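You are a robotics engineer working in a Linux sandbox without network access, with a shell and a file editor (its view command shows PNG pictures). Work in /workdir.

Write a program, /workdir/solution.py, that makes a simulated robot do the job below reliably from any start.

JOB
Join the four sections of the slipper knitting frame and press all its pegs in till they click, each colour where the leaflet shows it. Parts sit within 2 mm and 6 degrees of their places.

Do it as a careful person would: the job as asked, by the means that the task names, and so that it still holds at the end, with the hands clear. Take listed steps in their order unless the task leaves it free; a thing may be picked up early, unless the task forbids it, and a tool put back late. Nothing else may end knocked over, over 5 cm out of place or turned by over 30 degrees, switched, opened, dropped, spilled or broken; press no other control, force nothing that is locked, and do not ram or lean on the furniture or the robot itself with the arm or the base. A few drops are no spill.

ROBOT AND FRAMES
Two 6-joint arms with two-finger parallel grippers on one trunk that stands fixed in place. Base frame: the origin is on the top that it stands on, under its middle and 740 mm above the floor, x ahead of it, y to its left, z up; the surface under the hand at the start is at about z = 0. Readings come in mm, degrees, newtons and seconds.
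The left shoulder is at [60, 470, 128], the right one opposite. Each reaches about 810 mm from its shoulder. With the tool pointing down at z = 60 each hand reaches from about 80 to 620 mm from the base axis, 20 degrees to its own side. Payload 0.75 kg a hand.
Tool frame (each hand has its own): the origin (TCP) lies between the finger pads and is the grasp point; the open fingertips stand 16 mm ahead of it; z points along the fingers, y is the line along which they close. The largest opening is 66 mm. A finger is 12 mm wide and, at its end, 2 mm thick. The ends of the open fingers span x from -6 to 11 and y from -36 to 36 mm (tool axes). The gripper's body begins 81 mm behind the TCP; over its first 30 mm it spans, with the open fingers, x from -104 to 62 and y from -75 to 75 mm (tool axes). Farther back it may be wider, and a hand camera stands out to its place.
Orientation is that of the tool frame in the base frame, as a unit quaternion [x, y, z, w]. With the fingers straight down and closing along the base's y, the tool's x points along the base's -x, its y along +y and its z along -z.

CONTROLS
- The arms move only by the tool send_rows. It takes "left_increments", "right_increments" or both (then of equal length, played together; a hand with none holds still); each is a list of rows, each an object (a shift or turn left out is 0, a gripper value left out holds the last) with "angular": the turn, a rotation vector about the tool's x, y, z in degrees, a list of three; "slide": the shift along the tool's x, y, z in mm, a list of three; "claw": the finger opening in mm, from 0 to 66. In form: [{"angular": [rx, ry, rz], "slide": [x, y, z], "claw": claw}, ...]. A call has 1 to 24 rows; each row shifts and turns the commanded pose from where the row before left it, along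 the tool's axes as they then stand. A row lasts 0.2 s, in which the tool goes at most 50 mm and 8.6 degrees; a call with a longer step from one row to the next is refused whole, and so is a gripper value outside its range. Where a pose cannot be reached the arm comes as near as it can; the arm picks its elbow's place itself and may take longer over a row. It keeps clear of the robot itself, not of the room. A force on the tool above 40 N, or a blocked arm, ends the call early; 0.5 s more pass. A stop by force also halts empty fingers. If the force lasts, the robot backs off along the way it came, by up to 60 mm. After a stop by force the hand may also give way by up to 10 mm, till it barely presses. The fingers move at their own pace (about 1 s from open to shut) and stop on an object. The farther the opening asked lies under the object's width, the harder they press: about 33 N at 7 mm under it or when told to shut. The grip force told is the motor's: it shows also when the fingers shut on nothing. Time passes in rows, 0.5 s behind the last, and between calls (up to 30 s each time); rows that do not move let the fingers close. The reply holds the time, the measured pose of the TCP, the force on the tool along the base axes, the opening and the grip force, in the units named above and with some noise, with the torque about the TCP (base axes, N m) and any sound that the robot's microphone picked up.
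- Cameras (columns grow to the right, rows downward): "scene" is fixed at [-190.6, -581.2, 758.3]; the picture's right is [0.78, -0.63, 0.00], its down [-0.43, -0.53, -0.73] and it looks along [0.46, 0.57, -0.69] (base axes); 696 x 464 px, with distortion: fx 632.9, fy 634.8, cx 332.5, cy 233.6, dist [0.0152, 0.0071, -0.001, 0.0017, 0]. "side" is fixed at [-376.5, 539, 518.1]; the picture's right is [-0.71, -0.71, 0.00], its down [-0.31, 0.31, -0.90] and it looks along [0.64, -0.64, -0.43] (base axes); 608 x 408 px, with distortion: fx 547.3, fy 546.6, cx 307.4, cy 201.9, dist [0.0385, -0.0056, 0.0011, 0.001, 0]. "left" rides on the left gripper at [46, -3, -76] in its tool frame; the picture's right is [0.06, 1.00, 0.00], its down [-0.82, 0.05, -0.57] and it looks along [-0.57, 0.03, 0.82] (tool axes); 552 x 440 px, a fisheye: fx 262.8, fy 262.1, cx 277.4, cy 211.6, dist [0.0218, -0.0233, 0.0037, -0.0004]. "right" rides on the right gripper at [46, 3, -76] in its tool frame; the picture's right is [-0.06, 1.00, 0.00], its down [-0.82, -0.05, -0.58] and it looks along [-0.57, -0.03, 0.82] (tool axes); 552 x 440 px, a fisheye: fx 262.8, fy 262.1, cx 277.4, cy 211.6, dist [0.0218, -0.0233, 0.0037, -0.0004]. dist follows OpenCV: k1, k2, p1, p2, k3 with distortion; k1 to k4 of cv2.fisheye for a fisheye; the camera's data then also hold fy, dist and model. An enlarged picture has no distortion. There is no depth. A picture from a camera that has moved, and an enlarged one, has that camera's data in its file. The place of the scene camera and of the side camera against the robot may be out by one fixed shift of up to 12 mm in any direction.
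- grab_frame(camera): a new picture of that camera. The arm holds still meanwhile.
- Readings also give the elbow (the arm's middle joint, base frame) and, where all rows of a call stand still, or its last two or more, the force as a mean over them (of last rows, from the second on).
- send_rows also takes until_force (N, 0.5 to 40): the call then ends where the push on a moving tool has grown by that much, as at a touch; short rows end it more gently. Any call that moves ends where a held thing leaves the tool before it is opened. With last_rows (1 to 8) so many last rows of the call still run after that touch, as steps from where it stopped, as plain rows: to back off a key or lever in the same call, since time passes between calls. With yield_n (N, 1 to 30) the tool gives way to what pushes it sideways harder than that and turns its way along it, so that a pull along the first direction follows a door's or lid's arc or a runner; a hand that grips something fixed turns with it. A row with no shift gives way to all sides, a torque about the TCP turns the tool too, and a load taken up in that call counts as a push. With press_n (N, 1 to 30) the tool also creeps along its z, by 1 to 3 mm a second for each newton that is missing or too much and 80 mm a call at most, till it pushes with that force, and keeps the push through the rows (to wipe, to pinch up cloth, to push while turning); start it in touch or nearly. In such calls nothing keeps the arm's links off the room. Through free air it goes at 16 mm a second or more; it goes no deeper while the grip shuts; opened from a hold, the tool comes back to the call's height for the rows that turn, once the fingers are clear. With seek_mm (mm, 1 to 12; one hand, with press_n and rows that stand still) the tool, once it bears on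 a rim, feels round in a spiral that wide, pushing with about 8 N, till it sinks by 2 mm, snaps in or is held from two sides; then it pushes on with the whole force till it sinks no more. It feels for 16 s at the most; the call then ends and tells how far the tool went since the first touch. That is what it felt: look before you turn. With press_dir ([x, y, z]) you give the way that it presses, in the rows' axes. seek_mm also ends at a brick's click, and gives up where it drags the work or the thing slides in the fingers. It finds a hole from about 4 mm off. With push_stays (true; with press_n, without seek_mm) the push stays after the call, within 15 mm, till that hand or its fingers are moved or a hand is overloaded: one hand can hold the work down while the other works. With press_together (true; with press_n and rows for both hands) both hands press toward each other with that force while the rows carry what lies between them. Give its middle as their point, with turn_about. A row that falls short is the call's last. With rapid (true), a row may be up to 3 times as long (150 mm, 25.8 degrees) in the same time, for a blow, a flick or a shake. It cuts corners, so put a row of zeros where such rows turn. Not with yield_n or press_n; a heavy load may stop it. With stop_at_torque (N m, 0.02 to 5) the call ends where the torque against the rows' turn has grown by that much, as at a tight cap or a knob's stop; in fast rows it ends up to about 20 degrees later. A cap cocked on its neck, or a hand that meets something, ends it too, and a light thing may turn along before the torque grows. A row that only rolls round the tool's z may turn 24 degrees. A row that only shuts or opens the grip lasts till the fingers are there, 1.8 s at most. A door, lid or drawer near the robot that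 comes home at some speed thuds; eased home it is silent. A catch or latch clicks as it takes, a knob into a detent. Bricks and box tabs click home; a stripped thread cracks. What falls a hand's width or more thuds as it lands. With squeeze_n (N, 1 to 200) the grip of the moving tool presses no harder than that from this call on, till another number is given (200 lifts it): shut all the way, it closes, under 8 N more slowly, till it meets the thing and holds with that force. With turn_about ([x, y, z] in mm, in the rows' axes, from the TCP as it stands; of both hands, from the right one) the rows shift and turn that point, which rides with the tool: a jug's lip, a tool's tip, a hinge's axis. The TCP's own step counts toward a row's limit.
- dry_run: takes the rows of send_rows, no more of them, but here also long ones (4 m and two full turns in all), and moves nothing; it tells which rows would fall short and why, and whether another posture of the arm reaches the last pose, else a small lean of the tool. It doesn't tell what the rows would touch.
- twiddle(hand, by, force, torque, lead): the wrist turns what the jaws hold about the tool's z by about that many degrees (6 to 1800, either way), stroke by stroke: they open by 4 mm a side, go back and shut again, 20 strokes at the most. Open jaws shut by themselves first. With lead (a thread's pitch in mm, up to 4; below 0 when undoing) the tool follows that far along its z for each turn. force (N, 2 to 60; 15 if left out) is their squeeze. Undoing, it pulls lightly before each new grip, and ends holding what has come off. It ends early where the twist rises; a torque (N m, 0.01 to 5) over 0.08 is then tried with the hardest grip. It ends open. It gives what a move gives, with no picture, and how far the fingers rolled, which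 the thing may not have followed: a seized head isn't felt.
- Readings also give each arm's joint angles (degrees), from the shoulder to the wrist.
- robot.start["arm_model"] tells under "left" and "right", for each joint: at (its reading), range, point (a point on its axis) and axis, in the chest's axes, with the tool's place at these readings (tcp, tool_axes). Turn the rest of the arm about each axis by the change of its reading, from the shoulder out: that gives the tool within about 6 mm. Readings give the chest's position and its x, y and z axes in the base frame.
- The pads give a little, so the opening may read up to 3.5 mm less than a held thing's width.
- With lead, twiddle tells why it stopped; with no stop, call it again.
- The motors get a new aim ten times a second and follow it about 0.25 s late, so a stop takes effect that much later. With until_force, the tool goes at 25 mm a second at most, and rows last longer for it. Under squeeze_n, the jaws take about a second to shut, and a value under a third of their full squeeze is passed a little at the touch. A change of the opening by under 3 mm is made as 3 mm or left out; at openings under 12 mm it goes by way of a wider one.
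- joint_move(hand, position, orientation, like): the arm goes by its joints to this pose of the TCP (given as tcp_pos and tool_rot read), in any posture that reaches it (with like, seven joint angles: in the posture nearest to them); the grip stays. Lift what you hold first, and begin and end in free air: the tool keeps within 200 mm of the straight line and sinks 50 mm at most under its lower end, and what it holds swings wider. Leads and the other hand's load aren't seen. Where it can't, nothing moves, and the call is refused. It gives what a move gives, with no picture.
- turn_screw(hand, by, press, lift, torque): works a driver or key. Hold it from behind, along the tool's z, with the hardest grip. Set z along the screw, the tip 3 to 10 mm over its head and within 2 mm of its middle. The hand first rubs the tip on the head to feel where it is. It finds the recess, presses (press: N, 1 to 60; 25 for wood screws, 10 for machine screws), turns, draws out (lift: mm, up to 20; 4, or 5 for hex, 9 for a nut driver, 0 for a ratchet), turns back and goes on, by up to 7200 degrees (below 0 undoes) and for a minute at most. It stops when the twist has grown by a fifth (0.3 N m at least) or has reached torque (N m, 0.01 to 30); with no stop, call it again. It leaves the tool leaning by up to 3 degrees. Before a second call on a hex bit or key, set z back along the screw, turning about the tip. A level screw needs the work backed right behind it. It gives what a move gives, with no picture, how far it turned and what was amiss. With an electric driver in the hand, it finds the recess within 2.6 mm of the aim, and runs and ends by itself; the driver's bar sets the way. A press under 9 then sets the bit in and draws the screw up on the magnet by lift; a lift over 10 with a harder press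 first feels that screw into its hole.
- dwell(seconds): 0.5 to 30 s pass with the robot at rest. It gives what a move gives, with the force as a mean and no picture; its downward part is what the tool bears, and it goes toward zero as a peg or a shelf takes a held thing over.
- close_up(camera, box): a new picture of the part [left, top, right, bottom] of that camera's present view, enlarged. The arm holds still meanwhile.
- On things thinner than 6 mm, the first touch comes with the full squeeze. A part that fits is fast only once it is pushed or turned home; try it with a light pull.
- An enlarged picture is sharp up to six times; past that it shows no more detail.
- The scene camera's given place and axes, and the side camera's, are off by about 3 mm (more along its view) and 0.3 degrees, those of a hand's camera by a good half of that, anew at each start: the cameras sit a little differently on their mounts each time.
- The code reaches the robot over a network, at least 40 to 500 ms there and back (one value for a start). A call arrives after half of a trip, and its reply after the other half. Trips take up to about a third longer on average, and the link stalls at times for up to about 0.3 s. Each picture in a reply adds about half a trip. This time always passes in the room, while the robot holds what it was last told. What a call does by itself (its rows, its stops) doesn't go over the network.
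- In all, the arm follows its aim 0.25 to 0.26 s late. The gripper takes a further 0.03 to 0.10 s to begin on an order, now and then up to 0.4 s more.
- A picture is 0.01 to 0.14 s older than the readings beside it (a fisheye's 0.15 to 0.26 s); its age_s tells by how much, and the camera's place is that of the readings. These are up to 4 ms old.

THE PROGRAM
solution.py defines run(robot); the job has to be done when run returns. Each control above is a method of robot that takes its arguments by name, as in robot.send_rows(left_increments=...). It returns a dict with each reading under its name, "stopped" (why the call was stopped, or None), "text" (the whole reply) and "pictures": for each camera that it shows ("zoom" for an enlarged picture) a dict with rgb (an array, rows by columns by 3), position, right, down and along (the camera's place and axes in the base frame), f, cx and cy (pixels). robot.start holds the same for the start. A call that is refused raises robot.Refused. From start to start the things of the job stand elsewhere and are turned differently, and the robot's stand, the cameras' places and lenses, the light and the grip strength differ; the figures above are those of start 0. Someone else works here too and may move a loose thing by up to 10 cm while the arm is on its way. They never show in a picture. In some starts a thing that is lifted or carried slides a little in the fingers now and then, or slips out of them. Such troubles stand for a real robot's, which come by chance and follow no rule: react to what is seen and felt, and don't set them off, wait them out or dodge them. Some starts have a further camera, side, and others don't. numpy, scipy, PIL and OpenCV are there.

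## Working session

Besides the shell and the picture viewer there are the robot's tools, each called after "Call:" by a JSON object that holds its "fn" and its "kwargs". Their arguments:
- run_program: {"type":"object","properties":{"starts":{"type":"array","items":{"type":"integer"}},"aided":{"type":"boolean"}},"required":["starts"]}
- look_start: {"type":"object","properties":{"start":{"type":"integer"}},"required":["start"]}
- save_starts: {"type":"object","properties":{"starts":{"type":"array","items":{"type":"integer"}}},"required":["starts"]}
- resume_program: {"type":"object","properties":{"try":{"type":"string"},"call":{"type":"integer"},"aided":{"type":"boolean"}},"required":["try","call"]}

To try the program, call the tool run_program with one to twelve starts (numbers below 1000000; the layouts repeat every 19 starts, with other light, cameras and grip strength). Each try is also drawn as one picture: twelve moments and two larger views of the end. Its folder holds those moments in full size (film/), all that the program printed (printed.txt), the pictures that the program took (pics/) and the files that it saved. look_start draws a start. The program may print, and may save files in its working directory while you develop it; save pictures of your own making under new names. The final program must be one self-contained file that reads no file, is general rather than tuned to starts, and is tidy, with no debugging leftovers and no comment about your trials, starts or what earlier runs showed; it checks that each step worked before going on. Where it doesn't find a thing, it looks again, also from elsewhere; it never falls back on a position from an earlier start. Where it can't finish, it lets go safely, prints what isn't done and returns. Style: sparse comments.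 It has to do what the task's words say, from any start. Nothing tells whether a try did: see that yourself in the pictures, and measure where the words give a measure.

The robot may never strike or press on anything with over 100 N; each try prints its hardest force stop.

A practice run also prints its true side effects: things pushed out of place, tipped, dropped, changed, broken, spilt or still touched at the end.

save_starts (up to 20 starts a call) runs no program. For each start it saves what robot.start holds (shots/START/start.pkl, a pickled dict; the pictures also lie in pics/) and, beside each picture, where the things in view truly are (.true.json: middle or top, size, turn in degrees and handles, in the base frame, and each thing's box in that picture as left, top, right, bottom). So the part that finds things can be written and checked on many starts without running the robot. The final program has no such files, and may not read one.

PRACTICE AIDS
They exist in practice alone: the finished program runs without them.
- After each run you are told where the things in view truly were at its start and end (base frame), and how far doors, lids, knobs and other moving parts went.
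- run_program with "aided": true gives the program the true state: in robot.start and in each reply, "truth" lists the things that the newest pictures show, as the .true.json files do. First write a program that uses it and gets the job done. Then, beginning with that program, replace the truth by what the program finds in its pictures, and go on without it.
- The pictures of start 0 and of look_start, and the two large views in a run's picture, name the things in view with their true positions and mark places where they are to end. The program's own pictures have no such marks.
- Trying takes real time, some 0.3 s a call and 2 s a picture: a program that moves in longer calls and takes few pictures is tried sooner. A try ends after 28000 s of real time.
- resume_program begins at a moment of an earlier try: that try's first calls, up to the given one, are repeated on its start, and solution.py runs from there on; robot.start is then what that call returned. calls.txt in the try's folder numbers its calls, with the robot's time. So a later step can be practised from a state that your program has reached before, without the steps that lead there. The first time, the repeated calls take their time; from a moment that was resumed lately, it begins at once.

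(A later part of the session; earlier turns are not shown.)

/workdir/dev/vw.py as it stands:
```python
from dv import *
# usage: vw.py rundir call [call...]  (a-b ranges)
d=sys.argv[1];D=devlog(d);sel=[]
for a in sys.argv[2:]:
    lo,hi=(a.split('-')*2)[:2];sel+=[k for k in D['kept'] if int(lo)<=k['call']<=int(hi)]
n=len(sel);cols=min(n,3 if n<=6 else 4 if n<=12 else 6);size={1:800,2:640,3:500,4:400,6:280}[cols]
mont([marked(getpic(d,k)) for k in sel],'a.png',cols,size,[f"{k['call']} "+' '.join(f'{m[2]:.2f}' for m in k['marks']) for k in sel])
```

```bash
cd /workdir && for d in runs/016_start0 runs/016_start8; do echo == $d; grep -E "SETBACK" $d/log.txt | sed 's/^\[[0-9 ]*\]//' | sort | uniq -c | sort -rn; done; grep -v "  mat " runs/016_start0/log.txt | cut -c1-200 | sed -n 1,175p
```

```text
== runs/016_start0
     54  SETBACK the frame is not where it had been
      6  SETBACK the yellow part was not where it had been
      2  SETBACK the fingers came down on something
      1  SETBACK the white part was not where it had been
      1  SETBACK the white part is held too far askew
      1  SETBACK the straight part would not go in
      1  SETBACK the peg does not stand in its hole
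      1  SETBACK the orange part was not where it had been
== runs/016_start8
     35  SETBACK the frame is not where it had been
     10  SETBACK the orange part was not where it had been
      7  SETBACK the peg does not stand in its hole
      6  SETBACK the white part was not where it had been
      5  SETBACK the white part would not go in
      2  SETBACK the yellow part was not where it had been
      1  SETBACK the peg did not click
      1  SETBACK the fingers came down on something
[48 87] calibrated left [12.44 -5.61 -0.27  0.16  0.29 -0.68 -0.03 -0.45  0.34  1.78  1.97 -2.    0.    0.01 -0.04  0.11  0.25  0.01  1.17  1.73 -1.73 -0.26 -0.   -0.03] [0.44 0.42 0.93 0.29 0.77 0.98
[96 189] calibrated right [ 2.48 -1.29 -2.41 -0.03 -0.2   0.75  0.29 -0.35  0.93 -3.75 -1.35 -5.54  0.    0.05  0.09 -0.03 -0.11  0.09  0.88  0.43 -0.96 -0.05  0.2   0.1 ] [0.88 0.29 0.5  0.15 0.69 0.
[96 189] == checkpoint 
[96 189] {'lugged': 0, 'plain': 0, 'straight': 0, 'white': 0, 'orange': 0, 'yellow': 0}
[96 189] site left [-42.  231.5] 90.0 cost 12.0
[96 189] STEP lay_first ()
[96 189] take white [-42.53 242.24  14.06] left cost 1.7 26.2 0
[99 210]   refit white 0.98 [-42.41 241.71  14.52] [ 0.12 -0.52  0.47]
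[104 218]   at grasp [ 0.46 -1.13  0.27] [ 1.5 -1.1 -1.2]
[106 222]   opening 7.6 33.0
[107 222]   in hand white 0.96 [-0.18 -0.4  -0.24  0.11  0.25  0.04]
[109 224]   in hand white 0.94 [-0.    0.15  0.11  0.81 -0.15 -0.01]
[111 228]   down [ 0.84 -1.45  0.34] [ 0.6 -0.6  4.8]
[115 232]   refit white 0.96 [ 96.44 298.26  14.67] [-0.38 -0.26  0.67]
[115 232] take plain [-127.26  201.77   14.32] left cost 6.4 37.5 0
[117 238]   refit plain 0.92 [-126.84  200.98   15.16] [ 0.42 -0.79  0.83]
[122 246]   at grasp [-0.71 -1.18  0.71] [ 0.4 -1.6 -1.2]
[124 249]   opening 22.1 32.9
[125 249]   in hand plain 0.89 [ 0.44  0.45  0.18  0.19  0.01 -2.29]
[127 255]   in hand plain 0.89 [-0.15  0.12  0.07  0.39  0.37  0.02]
[129 259]   down [ 0.01  1.46 -0.15] [-2.3  5.  -1.3]
[133 263]   refit plain 0.92 [-0.23 36.87 16.31] [-0.27 -0.64 -0.69]
[133 263] take lugged [-122.69  -76.82   16.49] left cost 2.2 37.5 0
[135 266]   refit lugged 0.92 [-122.79  -76.49   15.9 ] [-0.1   0.33 -0.59]
[142 277]   at grasp [ 0.19 -0.2   1.06] [ 0.8 -3.3 -0.5]
[144 280]   opening 22.4 32.8
[145 280]   in hand lugged 0.95 [-0.43 -1.35 -0.66 -0.9  -1.53  2.37]
[147 285]   in hand lugged 0.91 [ 0.05  0.09 -0.17 -0.13 -0.18 -0.11]
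[149 289]   down [-0.61 -0.27 -0.07] [-1.2 -0.6 -0.9]
[153 293]   refit lugged 0.95 [-43.18 257.5   16.81] [-0.58 -0.44 -0.19]
[153 293] == checkpoint 
[153 293] STEP join (1,)
[153 293] take straight [-62.06  73.41  13.97] left cost 1.1 36.3 0
[155 297]   refit straight 0.92 [-60.4   71.82  16.02] [ 1.66 -1.59  2.05]
[159 304]   at grasp [-0.24  0.14  1.17] [-0.7  2.  -0.4]
[161 307]   opening 21.1 33.3
[162 307]   in hand straight 0.84 [-0.93 -0.42  0.12  1.06 -0.32  0.66]
[164 310]   in hand straight 0.89 [-0.02 -0.    0.03 -0.21 -0.01  0.  ]
[164 310]   frame 0.86 [-0.4   0.25 -0.25 -0.29 -0.24  0.03]
[166 312]   in hand straight 0.85 [ 0.    0.01  0.02 -0.06 -0.01 -0.03]
[166 312]   frame 0.83 [ 0.04 -0.23  0.03  0.05  0.06  0.02]
[166 312]   miss [0.03 0.05] [-0.06 -0.27 -0.15] 5.4
[168 314]   in hand straight 0.85 [-0.01  0.03  0.09  0.16  0.12 -0.02]
[168 314]   frame 0.87 [ 0.33  1.17 -0.12  0.03 -0.05 -1.16]
[168 314]   entered? [ 0.    0.33 -2.72] [ 0.98 -1.43  1.28] [ 0.2 -0.4 -1.7]
[171 319]   in hand straight 0.79 [ 0.02 -0.02 -0.05  0.06  0.27 -0.02]
[171 319]   frame 0.84 [-0.48  0.31  0.02  0.   -0.01 -0.84]
[171 319]   seated [-0.36 -0.25 -0.13  0.05  0.44  0.83] [0.3 0.6 3.3]
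[176 326]   frame 0.81 [-0.39  0.15 -0.67 -0.15  0.2  -0.1 ]
[176 326]      lugged 0.94 [-0.06 -0.07  0.01 -0.   -0.02  1.07]
[176 326]      straight 0.96 [ 0.09  0.11 -0.01  0.01 -0.    0.1 ]
[176 326]   joined [array([ 0.45,  0.45,  0.12,  0.11,  0.16, -0.14])]
[176 326] == checkpoint 
[176 326] STEP join (2,)
[176 326] take straight [ -88.15 -266.38   14.98] right cost 2.5 36.3 0
[180 339]   refit straight 0.92 [ -88.53 -266.44   16.31] [-0.38 -0.06  1.33]
[185 348]   at grasp [-0.28 -0.95 -0.71] [ 0.  -1.3  0.2]
[187 351]   opening 21.1 32.8
[188 351]   in hand straight 0.86 [-0.28 -0.8   0.45 -1.03 -0.11  0.21]
[190 356]   in hand straight 0.83 [-0.06 -0.01  0.13 -0.3   0.11  0.  ]
[192 360]   down [ 0.58 -1.69 -0.06] [-0.3 -2.2 -0.5]
[196 364]   refit straight 0.93 [-84.69 -61.97  16.59] [-1.26 -0.23 -0.41]
[196 364] take straight [-84.69 -61.97  16.59] left cost 0.0 36.3 0
[200 375]   refit straight 0.92 [-83.87 -62.07  15.72] [ 0.82 -0.1  -0.88]
[207 386]   at grasp [-0.02  1.69 -2.37] [ 1.6 -8.3  0.6]
[209 390]   opening 21.1 32.6
[210 390]   in hand straight 0.82 [ 0.24 -0.35  0.48 -0.61  0.1  -0.07]
[212 394]   in hand straight 0.82 [-0.   -0.01  0.05 -0.18  0.09  0.04]
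[212 394]   frame 0.82 [ 2.45  0.34 -1.79  0.21 -0.1  10.64]
[216 399]   in hand straight 0.84 [-0.   -0.01 -0.04  0.68 -0.07  0.02]
[216 399]   frame 0.81 [ 1.41  0.78 -0.31  0.03 -0.    0.21]
[216 399]   miss [0.33 1.76] [-0.88 -0.21  0.13] 4.5
[217 401]   miss [0.08 1.39] [-0.79 -0.13  0.22] 4.6
[218 402]   miss [0.36 0.32] [-0.74  0.19 -0.2 ] 4.5
[219 404]   miss [-0.62  0.1 ] [-0.58  0.17 -0.04] 4.6
[220 405]   miss [-0.2   0.53] [-0.67  0.1  -0.04] 4.6
[221 407]   miss [-0.37 -0.09] [-0.56  0.33  0.05] 4.7
[223 409]   in hand straight 0.86 [-0.02  0.    0.01 -0.08  0.06  0.01]
[223 409]   frame 0.78 [ 1.52  0.26 -0.75  0.01  0.01 -0.76]
[223 409]   entered? [ 1.95 -1.52  3.23] [ 0.8  -0.96  0.67] [-1.1  2.2 11.6]
[226 412]   in hand straight 0.86 [-0.01  0.   -0.01 -0.24  0.03 -0.03]
[226 412]   frame 0.79 [-0.45 -0.47 -0.52 -0.    0.03 -2.91]
[226 412]   miss [-0.25 -2.47] [ 0.19  0.05 -2.94] 5.5
[227 414]   miss [0.23 0.69] [-0.1  -0.77 -0.74] 5.1
[228 416]   miss [-0.83 -0.06] [ 0.05 -0.62  0.31] 5.3
[229 417]   miss [-0.22  0.34] [-0.11 -0.61  0.15] 5.3
[231 419]   in hand straight 0.88 [-0.4  -0.07  0.23  0.51  1.99  0.02]
[231 419]   frame 0.78 [ 0.64 -0.21  0.25  0.   -0.04  2.64]
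[231 419]   entered? [ 0.94 -4.01  3.7 ] [ 0.92 -1.73 -2.71] [-1.   2.2 13.5]
[234 422]   in hand straight 0.86 [-0.   -0.02 -0.01  0.12 -0.01  0.05]
[234 422]   frame 0.84 [-0.85 -0.2  -0.39 -0.    0.02 -0.75]
[234 422]   miss [ 1.28 -0.55] [-0.21  0.02 -0.65] 4.0
[235 424]   miss [ 0.91 -1.3 ] [-0.13  0.1   0.08] 3.9
[236 426]   miss [0.23 0.06] [-0.   -0.24  0.08] 4.2
[238 428]   in hand straight 0.88 [-0.11  0.05  0.06  0.28  0.58 -0.03]
[238 428]   frame 0.8 [-0.15  0.15  0.05  0.   -0.    0.14]
[238 428]   entered? [ 0.75 -0.95  3.69] [ 0.43 -0.59 -0.27] [-1.6  1.4 10.5]
[241 431]   in hand straight 0.89 [-0.    0.01 -0.03  0.01  0.01 -0.01]
[241 431]   frame 0.85 [-0.19 -0.1  -0.08 -0.   -0.   -0.25]
[241 431]   miss [-0.47  0.29] [ 0.08 -0.08 -0.39] 4.7
[242 433]   miss [-0.11  0.46] [ 0.08 -0.08  0.02] 4.7
[243 434]   miss [-0.32  0.39] [ 0.08 -0.08  0.02] 4.6
[244 436]   miss [ 0.76 -1.51] [-0.29  0.36  0.02] 4.4
[245 437]   miss [ 0.42 -0.24] [-0.23  0.11 -0.14] 4.5
[247 439]   in hand straight 0.85 [-0.3   0.03  0.22  0.6   1.53  0.01]
[247 439]   frame 0.75 [ 0.64  0.34  0.03  0.   -0.01  0.68]
[247 439]   entered? [ 1.2  -2.92  3.69] [ 0.92 -1.76 -0.47] [-1.3  3.6 13.4]
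[250 442]   in hand straight 0.83 [-0.01  0.    0.01 -0.06  0.03 -0.01]
[250 442]   frame 0.83 [-0.97 -1.13  0.1   0.    0.02 -1.3 ]
[250 442]   miss [ 2.48 -1.38] [-0.12 -0.28 -1.2 ] 3.9
[251 444]   miss [-0.08  0.31] [ 0.52 -0.66  0.17] 4.2
[253 446]   in hand straight 0.85 [-0.51  0.18  0.25 -0.15  2.84 -0.14]
[253 446]   frame 0.93 [-0.77  1.16  1.71  0.02  0.03 -8.3 ]
[253 446]   entered? [2.8  3.91 1.95] [-0.03 -2.53  8.14] [-2.1  1.6 11.3]
[257 451]   in hand straight 0.89 [ 0.02 -0.03 -0.05 -0.05  0.01  0.06]
[257 451]   frame 0.97 [-1.45 -1.64  0.12 -0.01 -0.03  0.71]
[257 451]   miss [ 1.82 -0.69] [-0.05  0.28  0.59] 2.6
[258 453]   miss [ 0.44 -0.93] [ 0.26  0.44 -0.25] 2.6
[259 455]   miss [0.55 0.02] [0.27 0.11 0.41] 2.9
[260 456]   miss [-1.21  0.45] [ 0.66  0.02 -0.02] 3.0
[261 458]   miss [-0.39  0.68] [ 0.49 -0.14 -0.01] 2.7
[262 459]   miss [ 0.04 -0.38] [0.51 0.19 0.06] 2.8
[264 461]   in hand straight 0.86 [-0.1  -0.01  0.08 -0.13  0.32  0.02]
[264 461]   frame 0.97 [-0.5   0.09  0.57 -0.01 -0.01 -0.1 ]
[264 461]   entered? [1.12 0.25 1.16] [-0.36 -0.7   0.08] [0.1 0.4 7.4]
[265 463] SETBACK the straight part would not go in
[269 473]   down [ 0.28 -0.54  0.04] [-1.4  1.1  2.1]
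[273 477]   refit straight 0.94 [-83.85  71.41  15.9 ] [-0.11 -0.1  -1.1 ]
[273 477] STEP join (2,)
[273 477] take straight [-83.85  71.41  15.9 ] left cost 1.7 36.3 0
[276 485]   refit straight 0.88 [-84.56  70.85  16.09] [-0.71 -0.57  0.19]
[279 490]   at grasp [ 0.09 -0.15 -1.  ] [-0.2  2.4 -0.2]
[281 494]   opening 21.1 33.1
[282 494]   in hand straight 0.88 [-0.18  0.05  0.1   1.91 -0.3   0.08]
[284 498]   in hand straight 0.81 [ 0.    0.06 -0.12 -0.42 -0.1  -0.14]
[284 498]   frame 0.86 [-2.2  -0.57  1.87  0.43 -0.18 -0.82]
[286 500]   in hand straight 0.86 [-0.03  0.02  0.11  0.57  0.03  0.06]
[286 500]   frame 0.88 [ 0.12 -0.03 -0.01 -0.05 -0.05 -0.  ]
[286 500]   miss [-0.74 -1.17] [ 0.6  -0.11 -0.1 ] 5.2
[287 502]   miss [-0.42  1.63] [ 0.4  -0.94  0.31] 4.8
[288 503]   miss [-0.04 -0.43] [ 0.35 -0.35 -0.18] 5.3
[289 505]   miss [-0.04 -0.33] [ 0.35 -0.35 -0.18] 5.3
[291 507]   in hand straight 0.82 [-0.31 -0.05  0.27 -0.21 -0.05  0.11]
[291 507]   frame 0.84 [ 1.19  1.53 -0.18 -0.25 -0.16  0.48]
[291 507]   entered? [-0.43  0.62 -2.75] [ 1.17 -0.89 -0.22] [-0.6  0.1  0.8]
[294 511]   in hand straight 0.67 [ 0.09 -0.02  0.02  0.1   0.09 -0.07]
[294 511]   frame 0.82 [-0.35  0.52 -0.25 -0.06  0.14  0.53]
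[294 511]   seated [-0.62  0.36  0.06  0.02  0.39 -0.53] [ 1.4 -1.8  8.9]
[299 519]   frame 0.77 [ 0.54  0.5  -0.01  0.28  0.24 -0.73]
[299 519]      lugged 1.0 [-0.01  0.17  0.01 -0.   -0.02 -0.51]
[299 519]      straight 0.85 [-0.   -0.76 -0.    0.   -0.    1.58]
[299 519]      straight 0.94 [ 0.02 -0.29 -0.   -0.    0.    0.79]
[299 519]   joined [array([ 0.14, -0.74,  0.13,  0.12,  0.18,  1.95]), array([-0.27, -0.3 ,  0.19, -0.08,  0.3 ,  0.63])]
[299 519] == checkpoint 
[299 519] STEP join (3,)
[299 519] take plain [-0.23 36.87 16.31] left cost 0.0 37.5 0
[301 523]   refit plain 0.92 [ 0.01 37.21 16.13] [ 0.23  0.33 -0.19]
[308 535]   at grasp [-1.14 -0.86  1.15] [ 0.8 -1.   0.1]
[310 538]   opening 22.1 33.2
[311 538]   in hand plain 0.89 [ 0.14  0.36  0.24  0.54  0.04 -0.66]
[313 541]   in hand plain 0.91 [-0.05  0.02  0.04  0.2   0.01  0.02]
[313 541]   frame 0.82 [-0.12 -0.58  0.32 -0.61 -0.16  0.32]
[313 541]      straight 1.0 [-0.02  0.01 -0.   -0.    0.   -0.05]
[313 541]      straight 0.0 [0. 0. 0. 0. 0. 0.]
[316 545]   in hand plain 0.92 [ 0.    0.02 -0.05  0.01 -0.03 -0.04]
[316 545]   frame 0.85 [ 0.64 -0.   -0.39  0.03 -0.11  0.04]
[316 545]      straight 1.0 [-0.02  0.01 -0.    0.    0.   -0.04]
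[316 545]      straight 0.0 [ 0.  0.  0.  0. -0. -0.]
[316 545]   miss [ 0.48 -0.56] [-0.02  0.08  0.03] 5.2
[317 546]   miss [ 0.51 -0.61] [-0.03  0.08  0.03] 5.4
[318 548]   miss [ 0.1 -0.1] [-0.02  0.19  0.03] 6.0
[320 550]   in hand plain 0.92 [ 0.02 -0.05  0.03 -0.16 -0.01  0.02]
[320 550]   frame 0.86 [-0.74 -0.44  0.08 -0.08  0.23 -0.1 ]
[320 550]      straight 1.0 [ 0.01 -0.   -0.    0.   -0.    0.04]
[320 550]      straight 0.0 [0. 0. 0. 0. 0. 0.]
```

```bash
cd /workdir && grep -v "  mat " runs/016_start0/log.txt | cut -c1-170 | sed -n 176,330p | grep -v "miss \|      straight\|      lugged"; cd dev; python vw.py ../runs/016_start0 164-176 210-264
```

```text
[320 550]   entered? [-0.22 -0.32 -0.72] [-0.36  0.41  0.12] [0.  1.  0.6]
[323 553]   in hand plain 0.9 [-0.02  0.03  0.03  0.12  0.05  0.01]
[323 553]   frame 0.86 [ 0.53  0.38  0.09 -0.02 -0.05 -0.14]
[326 557]   in hand plain 0.92 [ 0.01  0.01 -0.04 -0.07 -0.05 -0.04]
[326 557]   frame 0.69 [-0.02 -0.34 -0.55  0.24 -0.48 -1.05]
[326 557]   entered? [ 0.24  0.46 -3.98] [-0.87  1.45  1.01] [-0.6  0.6 -0.5]
[329 562]   in hand plain 0.93 [-0.05  0.09 -0.07  0.34  0.06 -0.02]
[329 562]   frame 0.95 [-2.81 -1.64  0.58 -0.08  0.06 -0.41]
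[329 562]   seated [ 0.22  0.13  0.39  0.28 -0.14  0.38] [ 0.7 -2.6  7.6]
[334 569]   frame 0.87 [-0.35  0.39 -1.03 -0.06  0.52  0.13]
[334 569]      plain 1.0 [-0.04  0.02  0.01 -0.   -0.01 -0.14]
[334 569]   joined [array([ 0.43, -0.12,  0.12,  0.13,  0.2 ,  0.09]), array([-0.71, -0.4 ,  0.19, -0.08,  0.32,  0.27]), array([ 0.26,  0.29,  0.58, -0.16, -0.59, -0.67]
[334 569] == checkpoint 
[334 569] STEP fit_peg (0, 0, 'orange')
[334 569] take orange [68.75 17.86 13.17] left cost 0.2 26.2 0
[336 573]   refit orange 0.98 [68.78 17.65 14.44] [ 0.03 -0.21  1.27]
[342 583]   at grasp [ 0.64 -0.07  0.79] [ 0.6  1.5 -0.5]
[344 586]   opening 7.6 32.6
[345 586]   in hand orange 0.95 [-0.15 -0.54 -0.9  -0.37  0.62  0.14]
[348 595]   in hand orange 0.95 [-0.01 -0.09  0.25 -0.11 -0.29  0.04]
[350 599]   down [-0.25  1.78  1.12] [-2.7  3.2 -0.5]
[354 603]   refit orange 0.99 [23.34 24.79 13.93] [-0.43 -1.02 -0.07]
[354 603] take orange [23.34 24.79 13.93] left cost 0.0 26.2 0
[357 613]   refit orange 0.9 [24.33 25.27 14.11] [1.   0.48 0.18]
[361 620]   at grasp [-0.56 -0.14 -1.06] [-0.7  2.1 -0.5]
[363 623]   opening 7.6 33.1
[364 623]   in hand orange 0.85 [-0.12 -0.67 -0.51 -0.83  0.09 -0.18]
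[364 623]   spin 130 -1.6
[366 628]   in hand orange 0.93 [-0.1   0.05  0.08  0.1  -0.07  0.1 ]
[366 628]   frame 0.91 [-0.51  0.61  0.67  0.57  0.    0.15]
[369 632]   in hand orange 0.93 [-0.03  0.01  0.14  0.09  0.12  0.09]
[369 632]   frame 0.92 [-0.22  0.04  0.15 -0.03 -0.05  0.01]
[375 640]   in hand orange 0.98 [-0.    0.03 -0.04  0.06 -0.23  0.06]
[375 640]   frame 0.82 [ 0.19  0.52  0.33  0.15 -0.14  0.52]
[375 640]   entered? [-0.04 -0.15 -2.77] [-1.38 -1.58 -0.47] [-3.1  0.4  3.6]
[379 646]   frame 0.87 [ 0.41 -0.28  0.07 -0.09 -0.12  0.05]
[379 646]   peg 0 0 0.89 [-0.14  0.13  8.81  1.25  0.02 -0.  ]
[383 654]   push [-1.58  0.98 -2.54] [ 0.7 -0.2  9. ] None
[384 656]   push [-2.08  1.78 -3.8 ] [ 0.1 -1.1 14.8] None
[385 657]   push [-2.57  2.79 -4.75] [-0.5 -0.4 22.2] None
[386 659]   push [-2.62  2.77 -8.34] [ 1.5 -1.9 25. ] snap
[387 661] == checkpoint 
[387 661] STEP fit_peg (0, 1, 'white')
[387 661] take white [ 96.44 298.26  14.67] left cost 0.0 26.2 0
[390 669]   refit white 0.9 [ 96.99 298.27  14.63] [ 0.55  0.01 -0.04]
[395 678]   at grasp [ 0.5   0.69 -0.6 ] [0.2 0.  0.3]
[397 681]   opening 7.6 33.3
[398 681]   in hand white 0.86 [-0.19 -0.28 -0.27  0.24  0.03 -0.09]
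[398 681]   spin 160 -0.8
[401 689]   in hand white 0.93 [-0.07  0.07  0.07 -0.04 -0.08 -0.04]
[401 689]   frame 0.91 [-0.35  0.9  -0.   -0.25  0.36  0.07]
[403 692]   in hand white 0.92 [-0.02 -0.02  0.04  0.08  0.02  0.08]
[403 692]   frame 0.92 [-0.53 -0.85  0.11  0.04  0.06  0.23]
[407 697]   in hand white 0.93 [-0.03 -0.18  0.15  0.67  0.26  0.67]
[407 697]   frame 0.92 [-0.08  1.75 -0.2   0.06 -0.15  0.36]
[407 697]   entered? [-0.3   0.45 -2.07] [-3.47 -0.41  0.29] [0.4 0.2 2.3]
[411 704]   frame 0.9 [ 0.76 -0.33 -0.19 -0.27 -0.29 -0.  ]
[411 704]   peg 0 1 0.56 [-0.07 -0.39  8.58  0.2  -0.78 -0.  ]
[415 712]   push [-0.53  1.61 -2.2 ] [ 0.6 -0.8 10.7] None
[416 713]   push [-0.95  1.81 -3.09] [-0.2 -0.8 17.4] None
[417 715]   push [-2.26  2.72 -4.45] [-2.3  1.2 23.4] None
[418 717]   push [-4.21  2.16 -6.96] [-0.7 -1.8 23.8] None
[419 718]   push [-4.6   2.36 -8.03] [-0.3 -2.3 26.3] snap
[420 720] == checkpoint 
[420 720] STEP fit_peg (0, 2, 'white')
[420 720] take white [27.87 70.77 14.17] left cost 0.9 26.2 0
[422 724]   refit white 0.91 [28.79 70.26 13.67] [ 0.92 -0.51 -0.51]
[428 734]   at grasp [-0.45 -0.39  2.35] [-1.6  6.   0.6]
[430 737]   opening 7.6 33.1
[431 737]   in hand white 0.87 [-0.48 -0.69  0.12 -0.28  0.09  0.22]
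[431 737]   spin 180 -0.2
[433 743]   in hand white 0.9 [-0.03  0.03  0.06 -0.04 -0.04 -0.04]
[433 743]   frame 0.89 [-0.5   0.07 -0.35 -0.49  0.47  0.53]
[435 745]   in hand white 0.89 [-0.04 -0.01  0.11 -0.    0.05 -0.  ]
[435 745]   frame 0.9 [ 0.01  0.23  0.23  0.16 -0.14  0.03]
[439 751]   in hand white 0.91 [-0.92  0.15  0.78 -0.21  3.78 -0.23]
[439 751]   frame 0.85 [ 0.01 -0.49  0.31  0.61  0.16 -0.25]
[439 751]   entered? [ 0.55  0.46 -2.02] [-1.01  3.96 -0.23] [-0.8  1.4  5.5]
[443 758]   frame 0.84 [ 0.98 -0.3  -0.11 -0.42 -0.57  0.03]
[443 758]   peg 0 2 0.32 [ 0.1  -0.37  3.69  0.04  0.62  0.  ]
[443 758] seek white [-59.28 260.97  45.73]
[471 814] SETBACK the peg does not stand in its hole
[471 814] STEP fit_peg (0, 2, 'white')
[471 814] take white [ 98.64 134.53  14.42] left cost 0.0 26.2 0
[473 819]   refit white 0.83 [ 99.29 133.52  13.68] [ 0.65 -1.01 -0.74]
[478 828]   at grasp [-0.73  1.   -0.22] [-1.5  3.2  0.5]
[480 830]   opening 7.6 33.0
[481 830]   in hand white 0.84 [ 0.28 -0.49 -0.4  -0.05  0.25  0.23]
[481 830]   spin 260 0.8
[484 840]   in hand white 0.96 [-3.75 -0.02  2.63 -0.56 12.59 -0.7 ]
[484 840]   frame 0.83 [-1.32 -0.61 -1.38  0.04  0.55 -0.7 ]
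[485 842]    stopped: stopped in row 4 (left hand): the force on the tool passed its limit at 45 N (the readings are from after the stop); the commanded pose is now the m
[486 843]    stopped: stopped in row 3 (left hand): the force on the tool passed its limit at 47 N (the readings are from after the stop); the commanded pose is now the m
[487 844]    stopped: stopped in row 3 (left hand): the force on the tool passed its limit at 46 N (the readings are from after the stop); the commanded pose is now the m
[488 844]   in hand white 0.98 [-1.65 -0.04  0.09  0.29  3.74  0.56]
[488 844]   frame 0.66 [-8.32 -4.63 -0.64  0.04  0.03 -1.04]
[489 846]    stopped: stopped in row 4 (left hand): the force on the tool passed its limit at 46 N (the readings are from after the stop); the commanded pose is now the m
[491 849]    stopped: stopped in row 3 (left hand): the force on the tool passed its limit at 46 N (the readings are from after the stop); the commanded pose is now the m
[492 851]    stopped: stopped in row 5 (left hand): the force on the tool passed its limit at 40 N (the readings are from after the stop); the commanded pose is now the m
[494 854]    stopped: stopped in row 3 (left hand): the force on the tool passed its limit at 43 N (the readings are from after the stop); the commanded pose is now the m
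[496 857]    stopped: stopped in row 3 (left hand): the force on the tool passed its limit at 40 N (the readings are from after the stop); the commanded pose is now the m
[498 860]    stopped: stopped in row 4 (left hand): the force on the tool passed its limit at 40 N (the readings are from after the stop); the commanded pose is now the m
[500 862]    stopped: stopped in row 3 (left hand): the force on the tool passed its limit at 40 N (the readings are from after the stop); the commanded pose is now the m
[503 867]    stopped: stopped in row 2 (left hand): the force on the tool passed its limit at 52 N (the readings are from after the stop); the commanded pose is now the m
[505 870]    stopped: stopped in row 3 (left hand): the force on the tool passed its limit at 42 N (the readings are from after the stop); the commanded pose is now the m
[507 872]    stopped: stopped in row 4 (left hand): the force on the tool passed its limit at 40 N (the readings are from after the stop); the commanded pose is now the m
[509 875]    stopped: stopped in row 3 (left hand): the force on the tool passed its limit at 40 N (the readings are from after the stop); the commanded pose is now the m
[511 878]    stopped: stopped in row 3 (left hand): the force on the tool passed its limit at 41 N (the readings are from after the stop); the commanded pose is now the m
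[513 882]    stopped: stopped in row 5 (left hand): the force on the tool passed its limit at 40 N (the readings are from after the stop); the commanded pose is now the m
[515 884]    stopped: stopped in row 4 (left hand): the force on the tool passed its limit at 40 N (the readings are from after the stop); the commanded pose is now the m
[517 888]    stopped: stopped in row 3 (left hand): the force on the tool passed its limit at 40 N (the readings are from after the stop); the commanded pose is now the m
```

View /workdir/v/a.png

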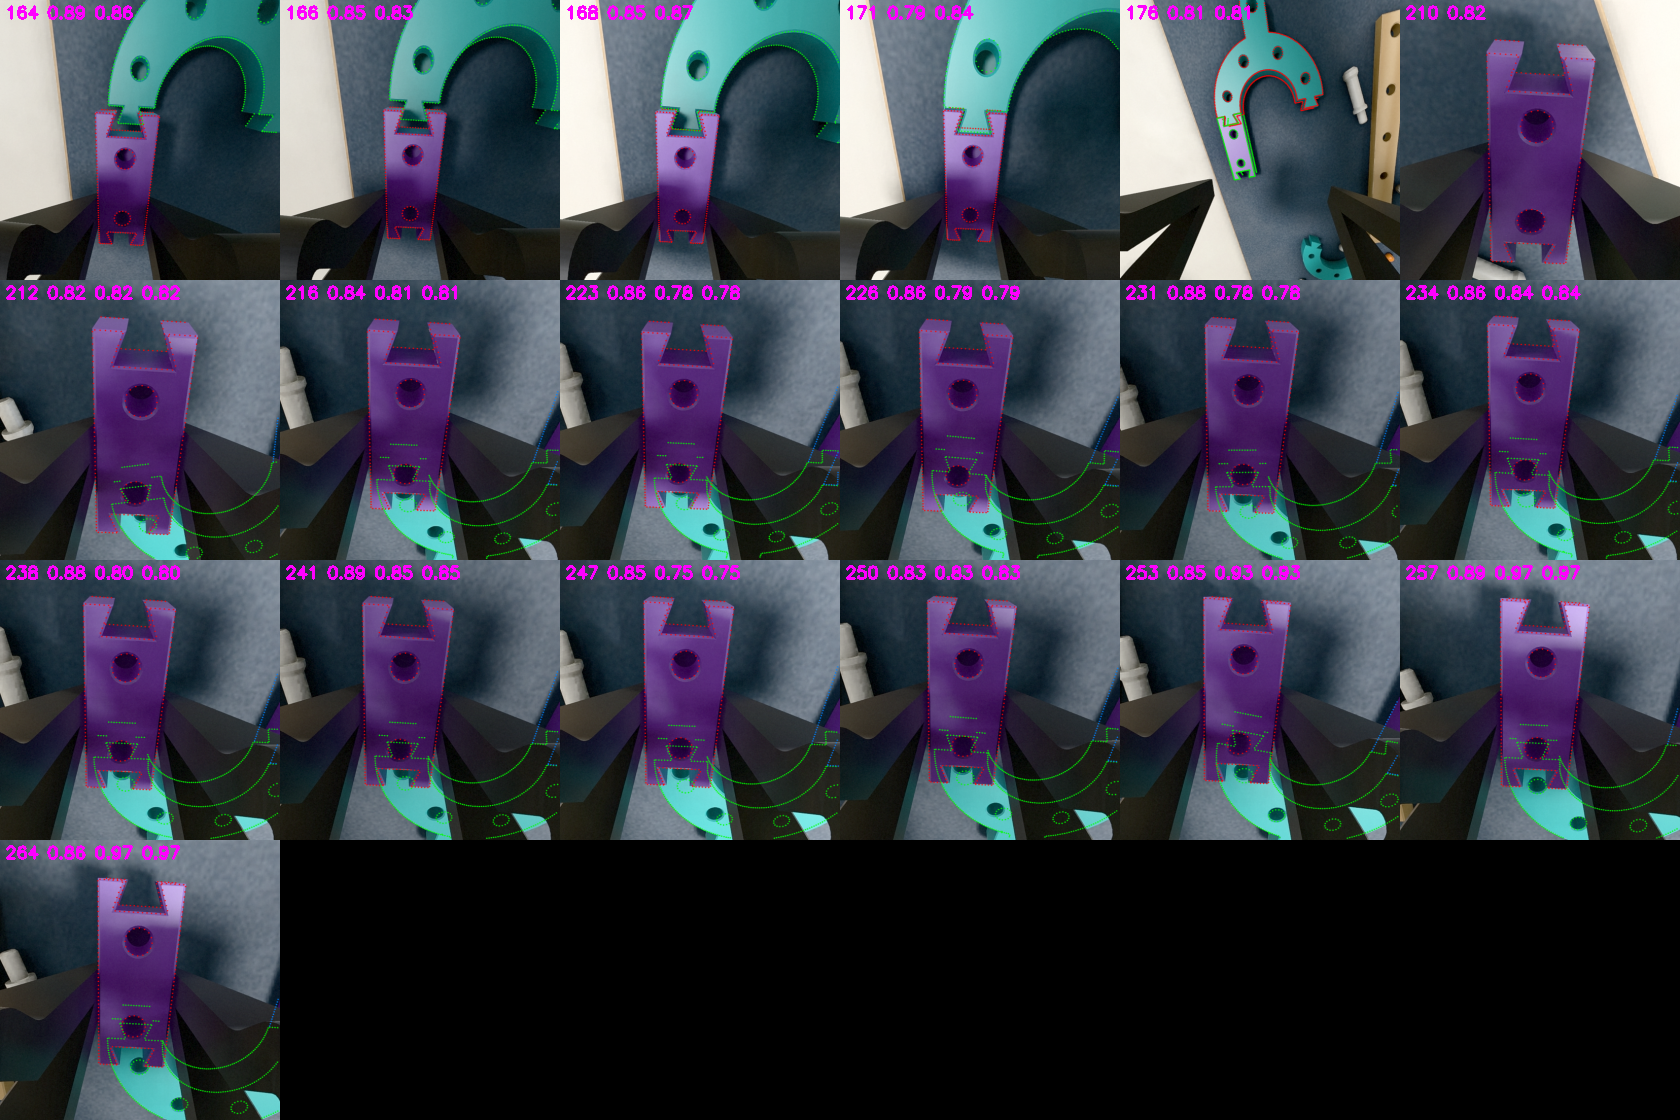

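```bash
cd /workdir/dev; python vw.py ../runs/016_start0 313-313 329-334 366-366 375-379 407-411 435-443; grep -v "  mat " ../runs/016_start8/log.txt | cut -c1-150 | grep -v "miss \|      straight\|      lugged\|      plain\|  opening\|in hand\|  down" | sed -n 1,150p
```

```text
[47 95] calibrated left [ 5.92  1.95  1.21 -0.23 -0.03  0.48  0.33  0.19 -0.09 -3.33  0.29  3.18  0.    0.01 -0.16 -0.09 -0.12  0.02 -0.15  0.95 -3.34
[94 202] calibrated right [-2.45  1.6  -0.07  0.07 -0.25  0.1   0.09  0.56  0.15 -1.39 -0.33  4.16  0.   -0.01 -0.04 -0.1   0.06  0.14  0.61  1.65  1.
[94 202] == checkpoint 
[94 202] {'lugged': 0, 'plain': 0, 'straight': 0, 'white': 0, 'orange': 0, 'yellow': 0}
[94 202] site left [-26.  171.5] 90.0 cost 6.16
[94 202] STEP lay_first ()
[94 202] take plain [-15.27  70.75  17.41] left cost 0.7 37.5 0
[97 224]   refit plain 0.87 [-14.63  70.72  16.72] [ 0.64 -0.03 -0.69]
[104 237]   at grasp [-0.3  -0.41 -0.17] [ 0.8 -2.3  0.6]
[115 252]   refit plain 0.84 [11.61  1.22 16.87] [ 0.18  0.75 -0.13]
[115 252] take lugged [-122.91  189.78   15.6 ] left cost 2.2 37.5 0
[117 256]   refit lugged 0.91 [-122.29  189.38   16.67] [ 0.62 -0.4   1.07]
[121 263]   at grasp [ 0.33 -0.    0.98] [-0.4  0.8 -1.1]
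[133 286]   refit lugged 0.88 [-26.74 198.34  16.86] [ 0.2  -0.1  -0.14]
[133 286] == checkpoint 
[133 286] STEP join (1,)
[133 286] take straight [-75.9  -23.88  15.85] left cost 0.0 36.3 0
[136 296]   refit straight 0.86 [-76.38 -23.93  16.68] [-0.48 -0.05  0.83]
[143 308]   at grasp [ 0.21 -0.77  1.31] [ 0.4 -1.4  0.2]
[148 317]   frame 0.83 [ 0.18 -1.51  0.25 -0.53  0.17  0.05]
[150 320]   frame 0.74 [-0.06 -0.21  0.18  0.15 -0.07  0.22]
[158 332]   frame 0.81 [ 0.64  0.3  -0.1  -0.02 -0.04 -0.33]
[158 332]   entered? [ 0.82  1.32 -1.23] [ 0.55 -1.08  0.25] [ 0.4  1.9 -0.5]
[162 338]   frame 0.77 [-0.01  0.04  0.11  0.01  0.06 -0.38]
[165 342]   frame 0.81 [ 0.71  0.61  0.05 -0.01 -0.02 -0.9 ]
[165 342]   entered? [-0.61  0.76 -2.79] [ 3.64 -1.25  1.1 ] [ 0.1 -0.3 -1. ]
[168 347]   frame 0.9 [-1.23 -1.34 -0.15 -0.2   0.04  0.25]
[168 347]   seated [ 0.99  0.02  0.5  -1.78  0.02 -0.26] [-0.4  0.8  4.2]
[173 355]   frame 0.91 [-0.58 -0.2   0.09  0.13 -0.11 -0.21]
[173 355]   joined [array([ 0.92, -0.01,  0.24,  0.25,  0.17, -0.41])]
[173 355] == checkpoint 
[173 355] STEP join (2,)
[173 355] take straight [ -85.08 -119.33   15.98] left cost 0.0 36.3 0
[175 360]   refit straight 0.9 [ -84.96 -120.05   16.36] [ 0.12 -0.73  0.39]
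[180 369]   at grasp [ 0.42  0.94 -0.26] [-0.4  6.7  0. ]
[185 377]   frame 0.8 [ 0.36 -0.32 -0.12  0.24  0.05  0.06]
[187 380]   frame 0.84 [-0.08  0.24  0.14  0.04 -0.01 -0.01]
[193 389]   frame 0.84 [ 0.05 -0.48  0.08  0.    0.17 -0.28]
[193 389]   entered? [-0.47  1.19 -1.93] [ 1.59 -0.61  0.33] [-0.9  0.4 -0.1]
[196 394]   frame 0.92 [-1.12 -0.93 -0.    0.23  0.28 -0.53]
[196 394]   seated [ 1.13 -0.08  0.62 -0.3   0.26  0.56] [0.4 0.1 5.9]
[201 402]   frame 0.88 [-0.19  0.36  0.78 -0.42 -0.05  0.41]
[201 402]   joined [array([ 0.74, -0.02,  0.26,  0.25,  0.17, -0.45]), array([ 1.2 , -0.21,  0.16, -0.39, -0.21, -0.08])]
[201 402] == checkpoint 
[201 402] STEP join (3,)
[201 402] take plain [11.61  1.22 16.87] left cost 0.0 37.5 0
[203 408]   refit plain 0.86 [11.61  1.06 16.79] [ 0.01 -0.16 -0.09]
[208 417]   at grasp [-0.33  0.56  0.76] [-1.1  2.8  0.1]
[213 424]   frame 0.74 [ 1.86  0.63 -0.85 -0.34 -0.26 -0.07]
[217 430]   frame 0.74 [ 0.05  0.17 -0.27 -0.01 -0.   -0.04]
[221 436]   frame 0.77 [ 1.05  0.29  0.26 -0.06 -0.06  0.52]
[221 436]   entered? [-0.49  0.48 -3.35] [-0.72  1.37 -0.72] [ 0.2  0.3 -1. ]
[224 441]   frame 0.94 [-0.03 -0.14 -0.04 -0.12 -0.46  0.41]
[224 441]   seated [ 0.58 -0.34  0.22  0.18  0.58 -0.52] [ 0.5 -0.3  2.7]
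[229 448]   frame 0.94 [ 0.39 -0.53 -0.22  0.35  0.24 -0.28]
[229 448]   joined [array([ 0.46,  0.51,  0.25,  0.26,  0.18, -0.32]), array([ 0.52,  0.25,  0.16, -0.39, -0.2 , -0.15]), array([-0.29, -0.57,  0.62, 
[229 448] == checkpoint 
[229 448] STEP fit_peg (0, 0, 'orange')
[229 448] take orange [ 73.34 287.22  14.6 ] left cost 9.6 21.2 2
[231 453]   refit orange 0.92 [ 73.43 287.61  14.14] [ 0.09  0.39 -0.46]
[238 466]   at grasp [-1.14  0.14 -1.34] [-0.4  0.2  0. ]
[241 470]   spin 120 -0.8
[243 476]   frame 0.88 [ 0.33  1.34 -0.48  0.63  0.32 -0.07]
[245 478]   frame 0.88 [ 0.22 -0.06 -0.17 -0.07 -0.02  0.  ]
[248 483]   frame 0.75 [ 0.4   0.46  1.23 -0.03 -0.43  0.72]
[248 483]   entered? [-1.18  0.45 -4.68] [-2.23 -1.44 -0.24] [ 0.1 -0.8  1.7]
[252 491]   frame 0.74 [-0.4   0.27  0.14 -0.25  0.09  0.1 ]
[252 491]   peg 0 0 0.86 [-0.07  0.2   7.6   0.59 -0.35 -0.  ]
[256 499]   push [-0.8   2.33 -3.17] [ 0.3 -0.2  8. ] None
[257 501]   push [-1.63  3.45 -4.39] [ 0.6 -0.8 14.6] None
[258 503]   push [-1.95  4.64 -5.7 ] [-0.2  1.7 21.9] None
[259 505]   push [-2.06  4.73 -5.99] [-0.7  1.9 27. ] None
[260 506]   push [-1.86  4.86 -9.02] [ 2.  -2.1 26.1] snap
[261 508] == checkpoint 
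[261 508] STEP fit_peg (0, 1, 'white')
[261 508] take white [ 27.86 323.95  13.19] left cost 1.5 26.2 0
[263 513]   refit white 0.83 [ 26.77 323.7   13.59] [-1.09 -0.25  0.4 ]
[268 522]   at grasp [-0.87  0.4  -0.3 ] [-0.6  1.4 -0.5]
[271 526]   spin 160 -1.5
[273 531]   frame 0.84 [ 0.55  1.98 -1.    0.1   0.41  1.02]
[276 535]   frame 0.9 [ 0.06 -0.22 -0.11  0.06 -0.14 -0.  ]
[282 545]   frame 0.89 [-0.17  0.71 -0.09 -0.08 -0.06  0.6 ]
[282 545]   entered? [-0.54  0.3  -2.83] [-3.24 -0.6  -0.01] [-1.  -0.5  1.3]
[286 552]   frame 0.87 [-0.16 -1.24  0.31 -0.48 -0.21  0.09]
[286 552]   peg 0 1 0.32 [-0.17 -0.32  7.37  0.99 -0.46 -0.  ]
[286 552] seek white [-13.5  207.29  46.08]
[318 625] SETBACK the peg does not stand in its hole
[318 625] STEP fit_peg (0, 1, 'white')
[318 625] take white [-87.34  27.4   15.32] left cost 2.3 26.2 0
[321 638]   refit white 0.88 [-86.04  26.86  14.76] [ 1.29 -0.54 -0.56]
[324 644]   at grasp [-0.19 -0.39 -0.18] [-0.4  0.1  0.2]
[327 648]   spin 160 -0.8
[330 657]   frame 0.73 [ 0.35  1.13 -0.17  0.27  0.43 -0.05]
[331 660]    stopped: stopped in row 3 (left hand): the force on the tool passed its limit at 48 N (the readings are from after the stop); the command
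[333 662]    stopped: stopped in row 2 (left hand): the force on the tool passed its limit at 51 N (the readings are from after the stop); the command
[334 662]   frame 0.91 [-0.44 -1.3  -0.4   0.2  -0.31 -1.86]
[335 665]    stopped: stopped in row 5 (left hand): the force on the tool passed its limit at 40 N (the readings are from after the stop); the command
[337 668]    stopped: stopped in row 3 (left hand): the force on the tool passed its limit at 44 N (the readings are from after the stop); the command
[339 671]    stopped: stopped in row 3 (left hand): the force on the tool passed its limit at 45 N (the readings are from after the stop); the command
[341 674]    stopped: stopped in row 4 (left hand): the force on the tool passed its limit at 44 N (the readings are from after the stop); the command
[343 677]    stopped: stopped in row 3 (left hand): the force on the tool passed its limit at 42 N (the readings are from after the stop); the command
[345 680]    stopped: stopped in row 3 (left hand): the force on the tool passed its limit at 42 N (the readings are from after the stop); the command
[347 683]    stopped: stopped in row 4 (left hand): the force on the tool passed its limit at 43 N (the readings are from after the stop); the command
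[349 686]    stopped: stopped in row 3 (left hand): the force on the tool passed its limit at 45 N (the readings are from after the stop); the command
[351 689]    stopped: stopped in row 3 (left hand): the force on the tool passed its limit at 43 N (the readings are from after the stop); the command
[353 692]    stopped: stopped in row 4 (left hand): the force on the tool passed its limit at 43 N (the readings are from after the stop); the command
[355 696]    stopped: stopped in row 3 (left hand): the force on the tool passed its limit at 44 N (the readings are from after the stop); the command
[357 699]    stopped: stopped in row 3 (left hand): the force on the tool passed its limit at 41 N (the readings are from after the stop); the command
[359 702]    stopped: stopped in row 4 (left hand): the force on the tool passed its limit at 42 N (the readings are from after the stop); the command
[361 705]    stopped: stopped in row 3 (left hand): the force on the tool passed its limit at 44 N (the readings are from after the stop); the command
[363 708]    stopped: stopped in row 3 (left hand): the force on the tool passed its limit at 46 N (the readings are from after the stop); the command
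[365 712]    stopped: stopped in row 7 (left hand): the force on the tool passed its limit at 45 N (the readings are from after the stop); the command
[366 712]   frame 0.91 [ 1.31 -2.67 -0.06 -0.02 -0.07 -1.54]
[366 712]   entered? [ -3.11 -11.81  21.19] [-1.16 -6.36  2.4 ] [-0.3  1.5  2.3]
[369 717]    stopped: stopped in row 3 (left hand): the force on the tool passed its limit at 40 N (the readings are from after the stop); the command
[371 719]   frame 0.83 [ 1.03 -1.02 -0.13  0.3   0.29 -0.69]
[373 722]    stopped: stopped in row 2 (left hand): the force on the tool passed its limit at 48 N (the readings are from after the stop); the command
[375 726]    stopped: stopped in row 4 (left hand): the force on the tool passed its limit at 40 N (the readings are from after the stop); the command
[377 729]    stopped: stopped in row 3 (left hand): the force on the tool passed its limit at 40 N (the readings are from after the stop); the command
[379 732]    stopped: stopped in row 3 (left hand): the force on the tool passed its limit at 40 N (the readings are from after the stop); the command
[381 735]    stopped: stopped in row 4 (left hand): the force on the tool passed its limit at 40 N (the readings are from after the stop); the command
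[383 738]    stopped: stopped in row 3 (left hand): the force on the tool passed its limit at 40 N (the readings are from after the stop); the command
[385 741]    stopped: stopped in row 3 (left hand): the force on the tool passed its limit at 42 N (the readings are from after the stop); the command
[387 744]    stopped: stopped in row 5 (left hand): the force on the tool passed its limit at 40 N (the readings are from after the stop); the command
[390 749]    stopped: stopped in row 3 (left hand): the force on the tool passed its limit at 45 N (the readings are from after the stop); the command
[392 752]    stopped: stopped in row 3 (left hand): the force on the tool passed its limit at 41 N (the readings are from after the stop); the command
[395 757]    stopped: stopped in row 2 (left hand): the force on the tool passed its limit at 44 N (the readings are from after the stop); the command
[398 761]    stopped: stopped in row 3 (left hand): the force on the tool passed its limit at 44 N (the readings are from after the stop); the command
[401 766]    stopped: stopped in row 3 (left hand): the force on the tool passed its limit at 48 N (the readings are from after the stop); the command
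[402 769]    stopped: stopped in row 10 (left hand): the force on the tool passed its limit at 47 N (the readings are from after the stop); the comman
[403 769]   frame 0.74 [ 0.39 -3.2  -0.84  0.04 -0.07 -1.4 ]
[403 769]   entered? [ -3.41 -12.22  20.34] [-2.47 -6.85  2.86] [-0.5  1.2  2.5]
[406 775]    stopped: stopped in row 3 (left hand): the force on the tool passed its limit at 40 N (the readings are from after the stop); the command
[408 776]   frame 0.7 [ 0.37 -1.42  0.01  0.05  0.22 -0.78]
[409 779]    stopped: stopped in row 4 (left hand): the force on the tool passed its limit at 42 N (the readings are from after the stop); the command
[411 782]    stopped: stopped in row 3 (left hand): the force on the tool passed its limit at 41 N (the readings are from after the stop); the command
[413 785]    stopped: stopped in row 3 (left hand): the force on the tool passed its limit at 40 N (the readings are from after the stop); the command
[416 790]    stopped: stopped in row 2 (left hand): the force on the tool passed its limit at 46 N (the readings are from after the stop); the command
[419 794]    stopped: stopped in row 2 (left hand): the force on the tool passed its limit at 48 N (the readings are from after the stop); the command
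[421 797]    stopped: stopped in row 4 (left hand): the force on the tool passed its limit at 41 N (the readings are from after the stop); the command
[423 800]    stopped: stopped in row 3 (left hand): the force on the tool passed its limit at 40 N (the readings are from after the stop); the command
[426 805]    stopped: stopped in row 2 (left hand): the force on the tool passed its limit at 48 N (the readings are from after the stop); the command
[429 810]    stopped: stopped in row 2 (left hand): the force on the tool passed its limit at 45 N (the readings are from after the stop); the command
[431 813]    stopped: stopped in row 3 (left hand): the force on the tool passed its limit at 41 N (the readings are from after the stop); the command
[433 816]    stopped: stopped in row 5 (left hand): the force on the tool passed its limit at 40 N (the readings are from after the stop); the command
[435 820]    stopped: stopped in row 4 (left hand): the force on the tool passed its limit at 40 N (the readings are from after the stop); the command
[438 824]    stopped: stopped in row 2 (left hand): the force on the tool passed its limit at 48 N (the readings are from after the stop); the command
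[439 827]    stopped: stopped in row 9 (left hand): the force on the tool passed its limit at 44 N (the readings are from after the stop); the command
[440 827]   frame 0.73 [ 0.08 -3.98  0.18 -0.12 -0.2  -1.9 ]
[440 827]   entered? [ -3.95 -12.54  20.22] [-1.27 -7.53  3.24] [0.1 0.9 2.6]
```

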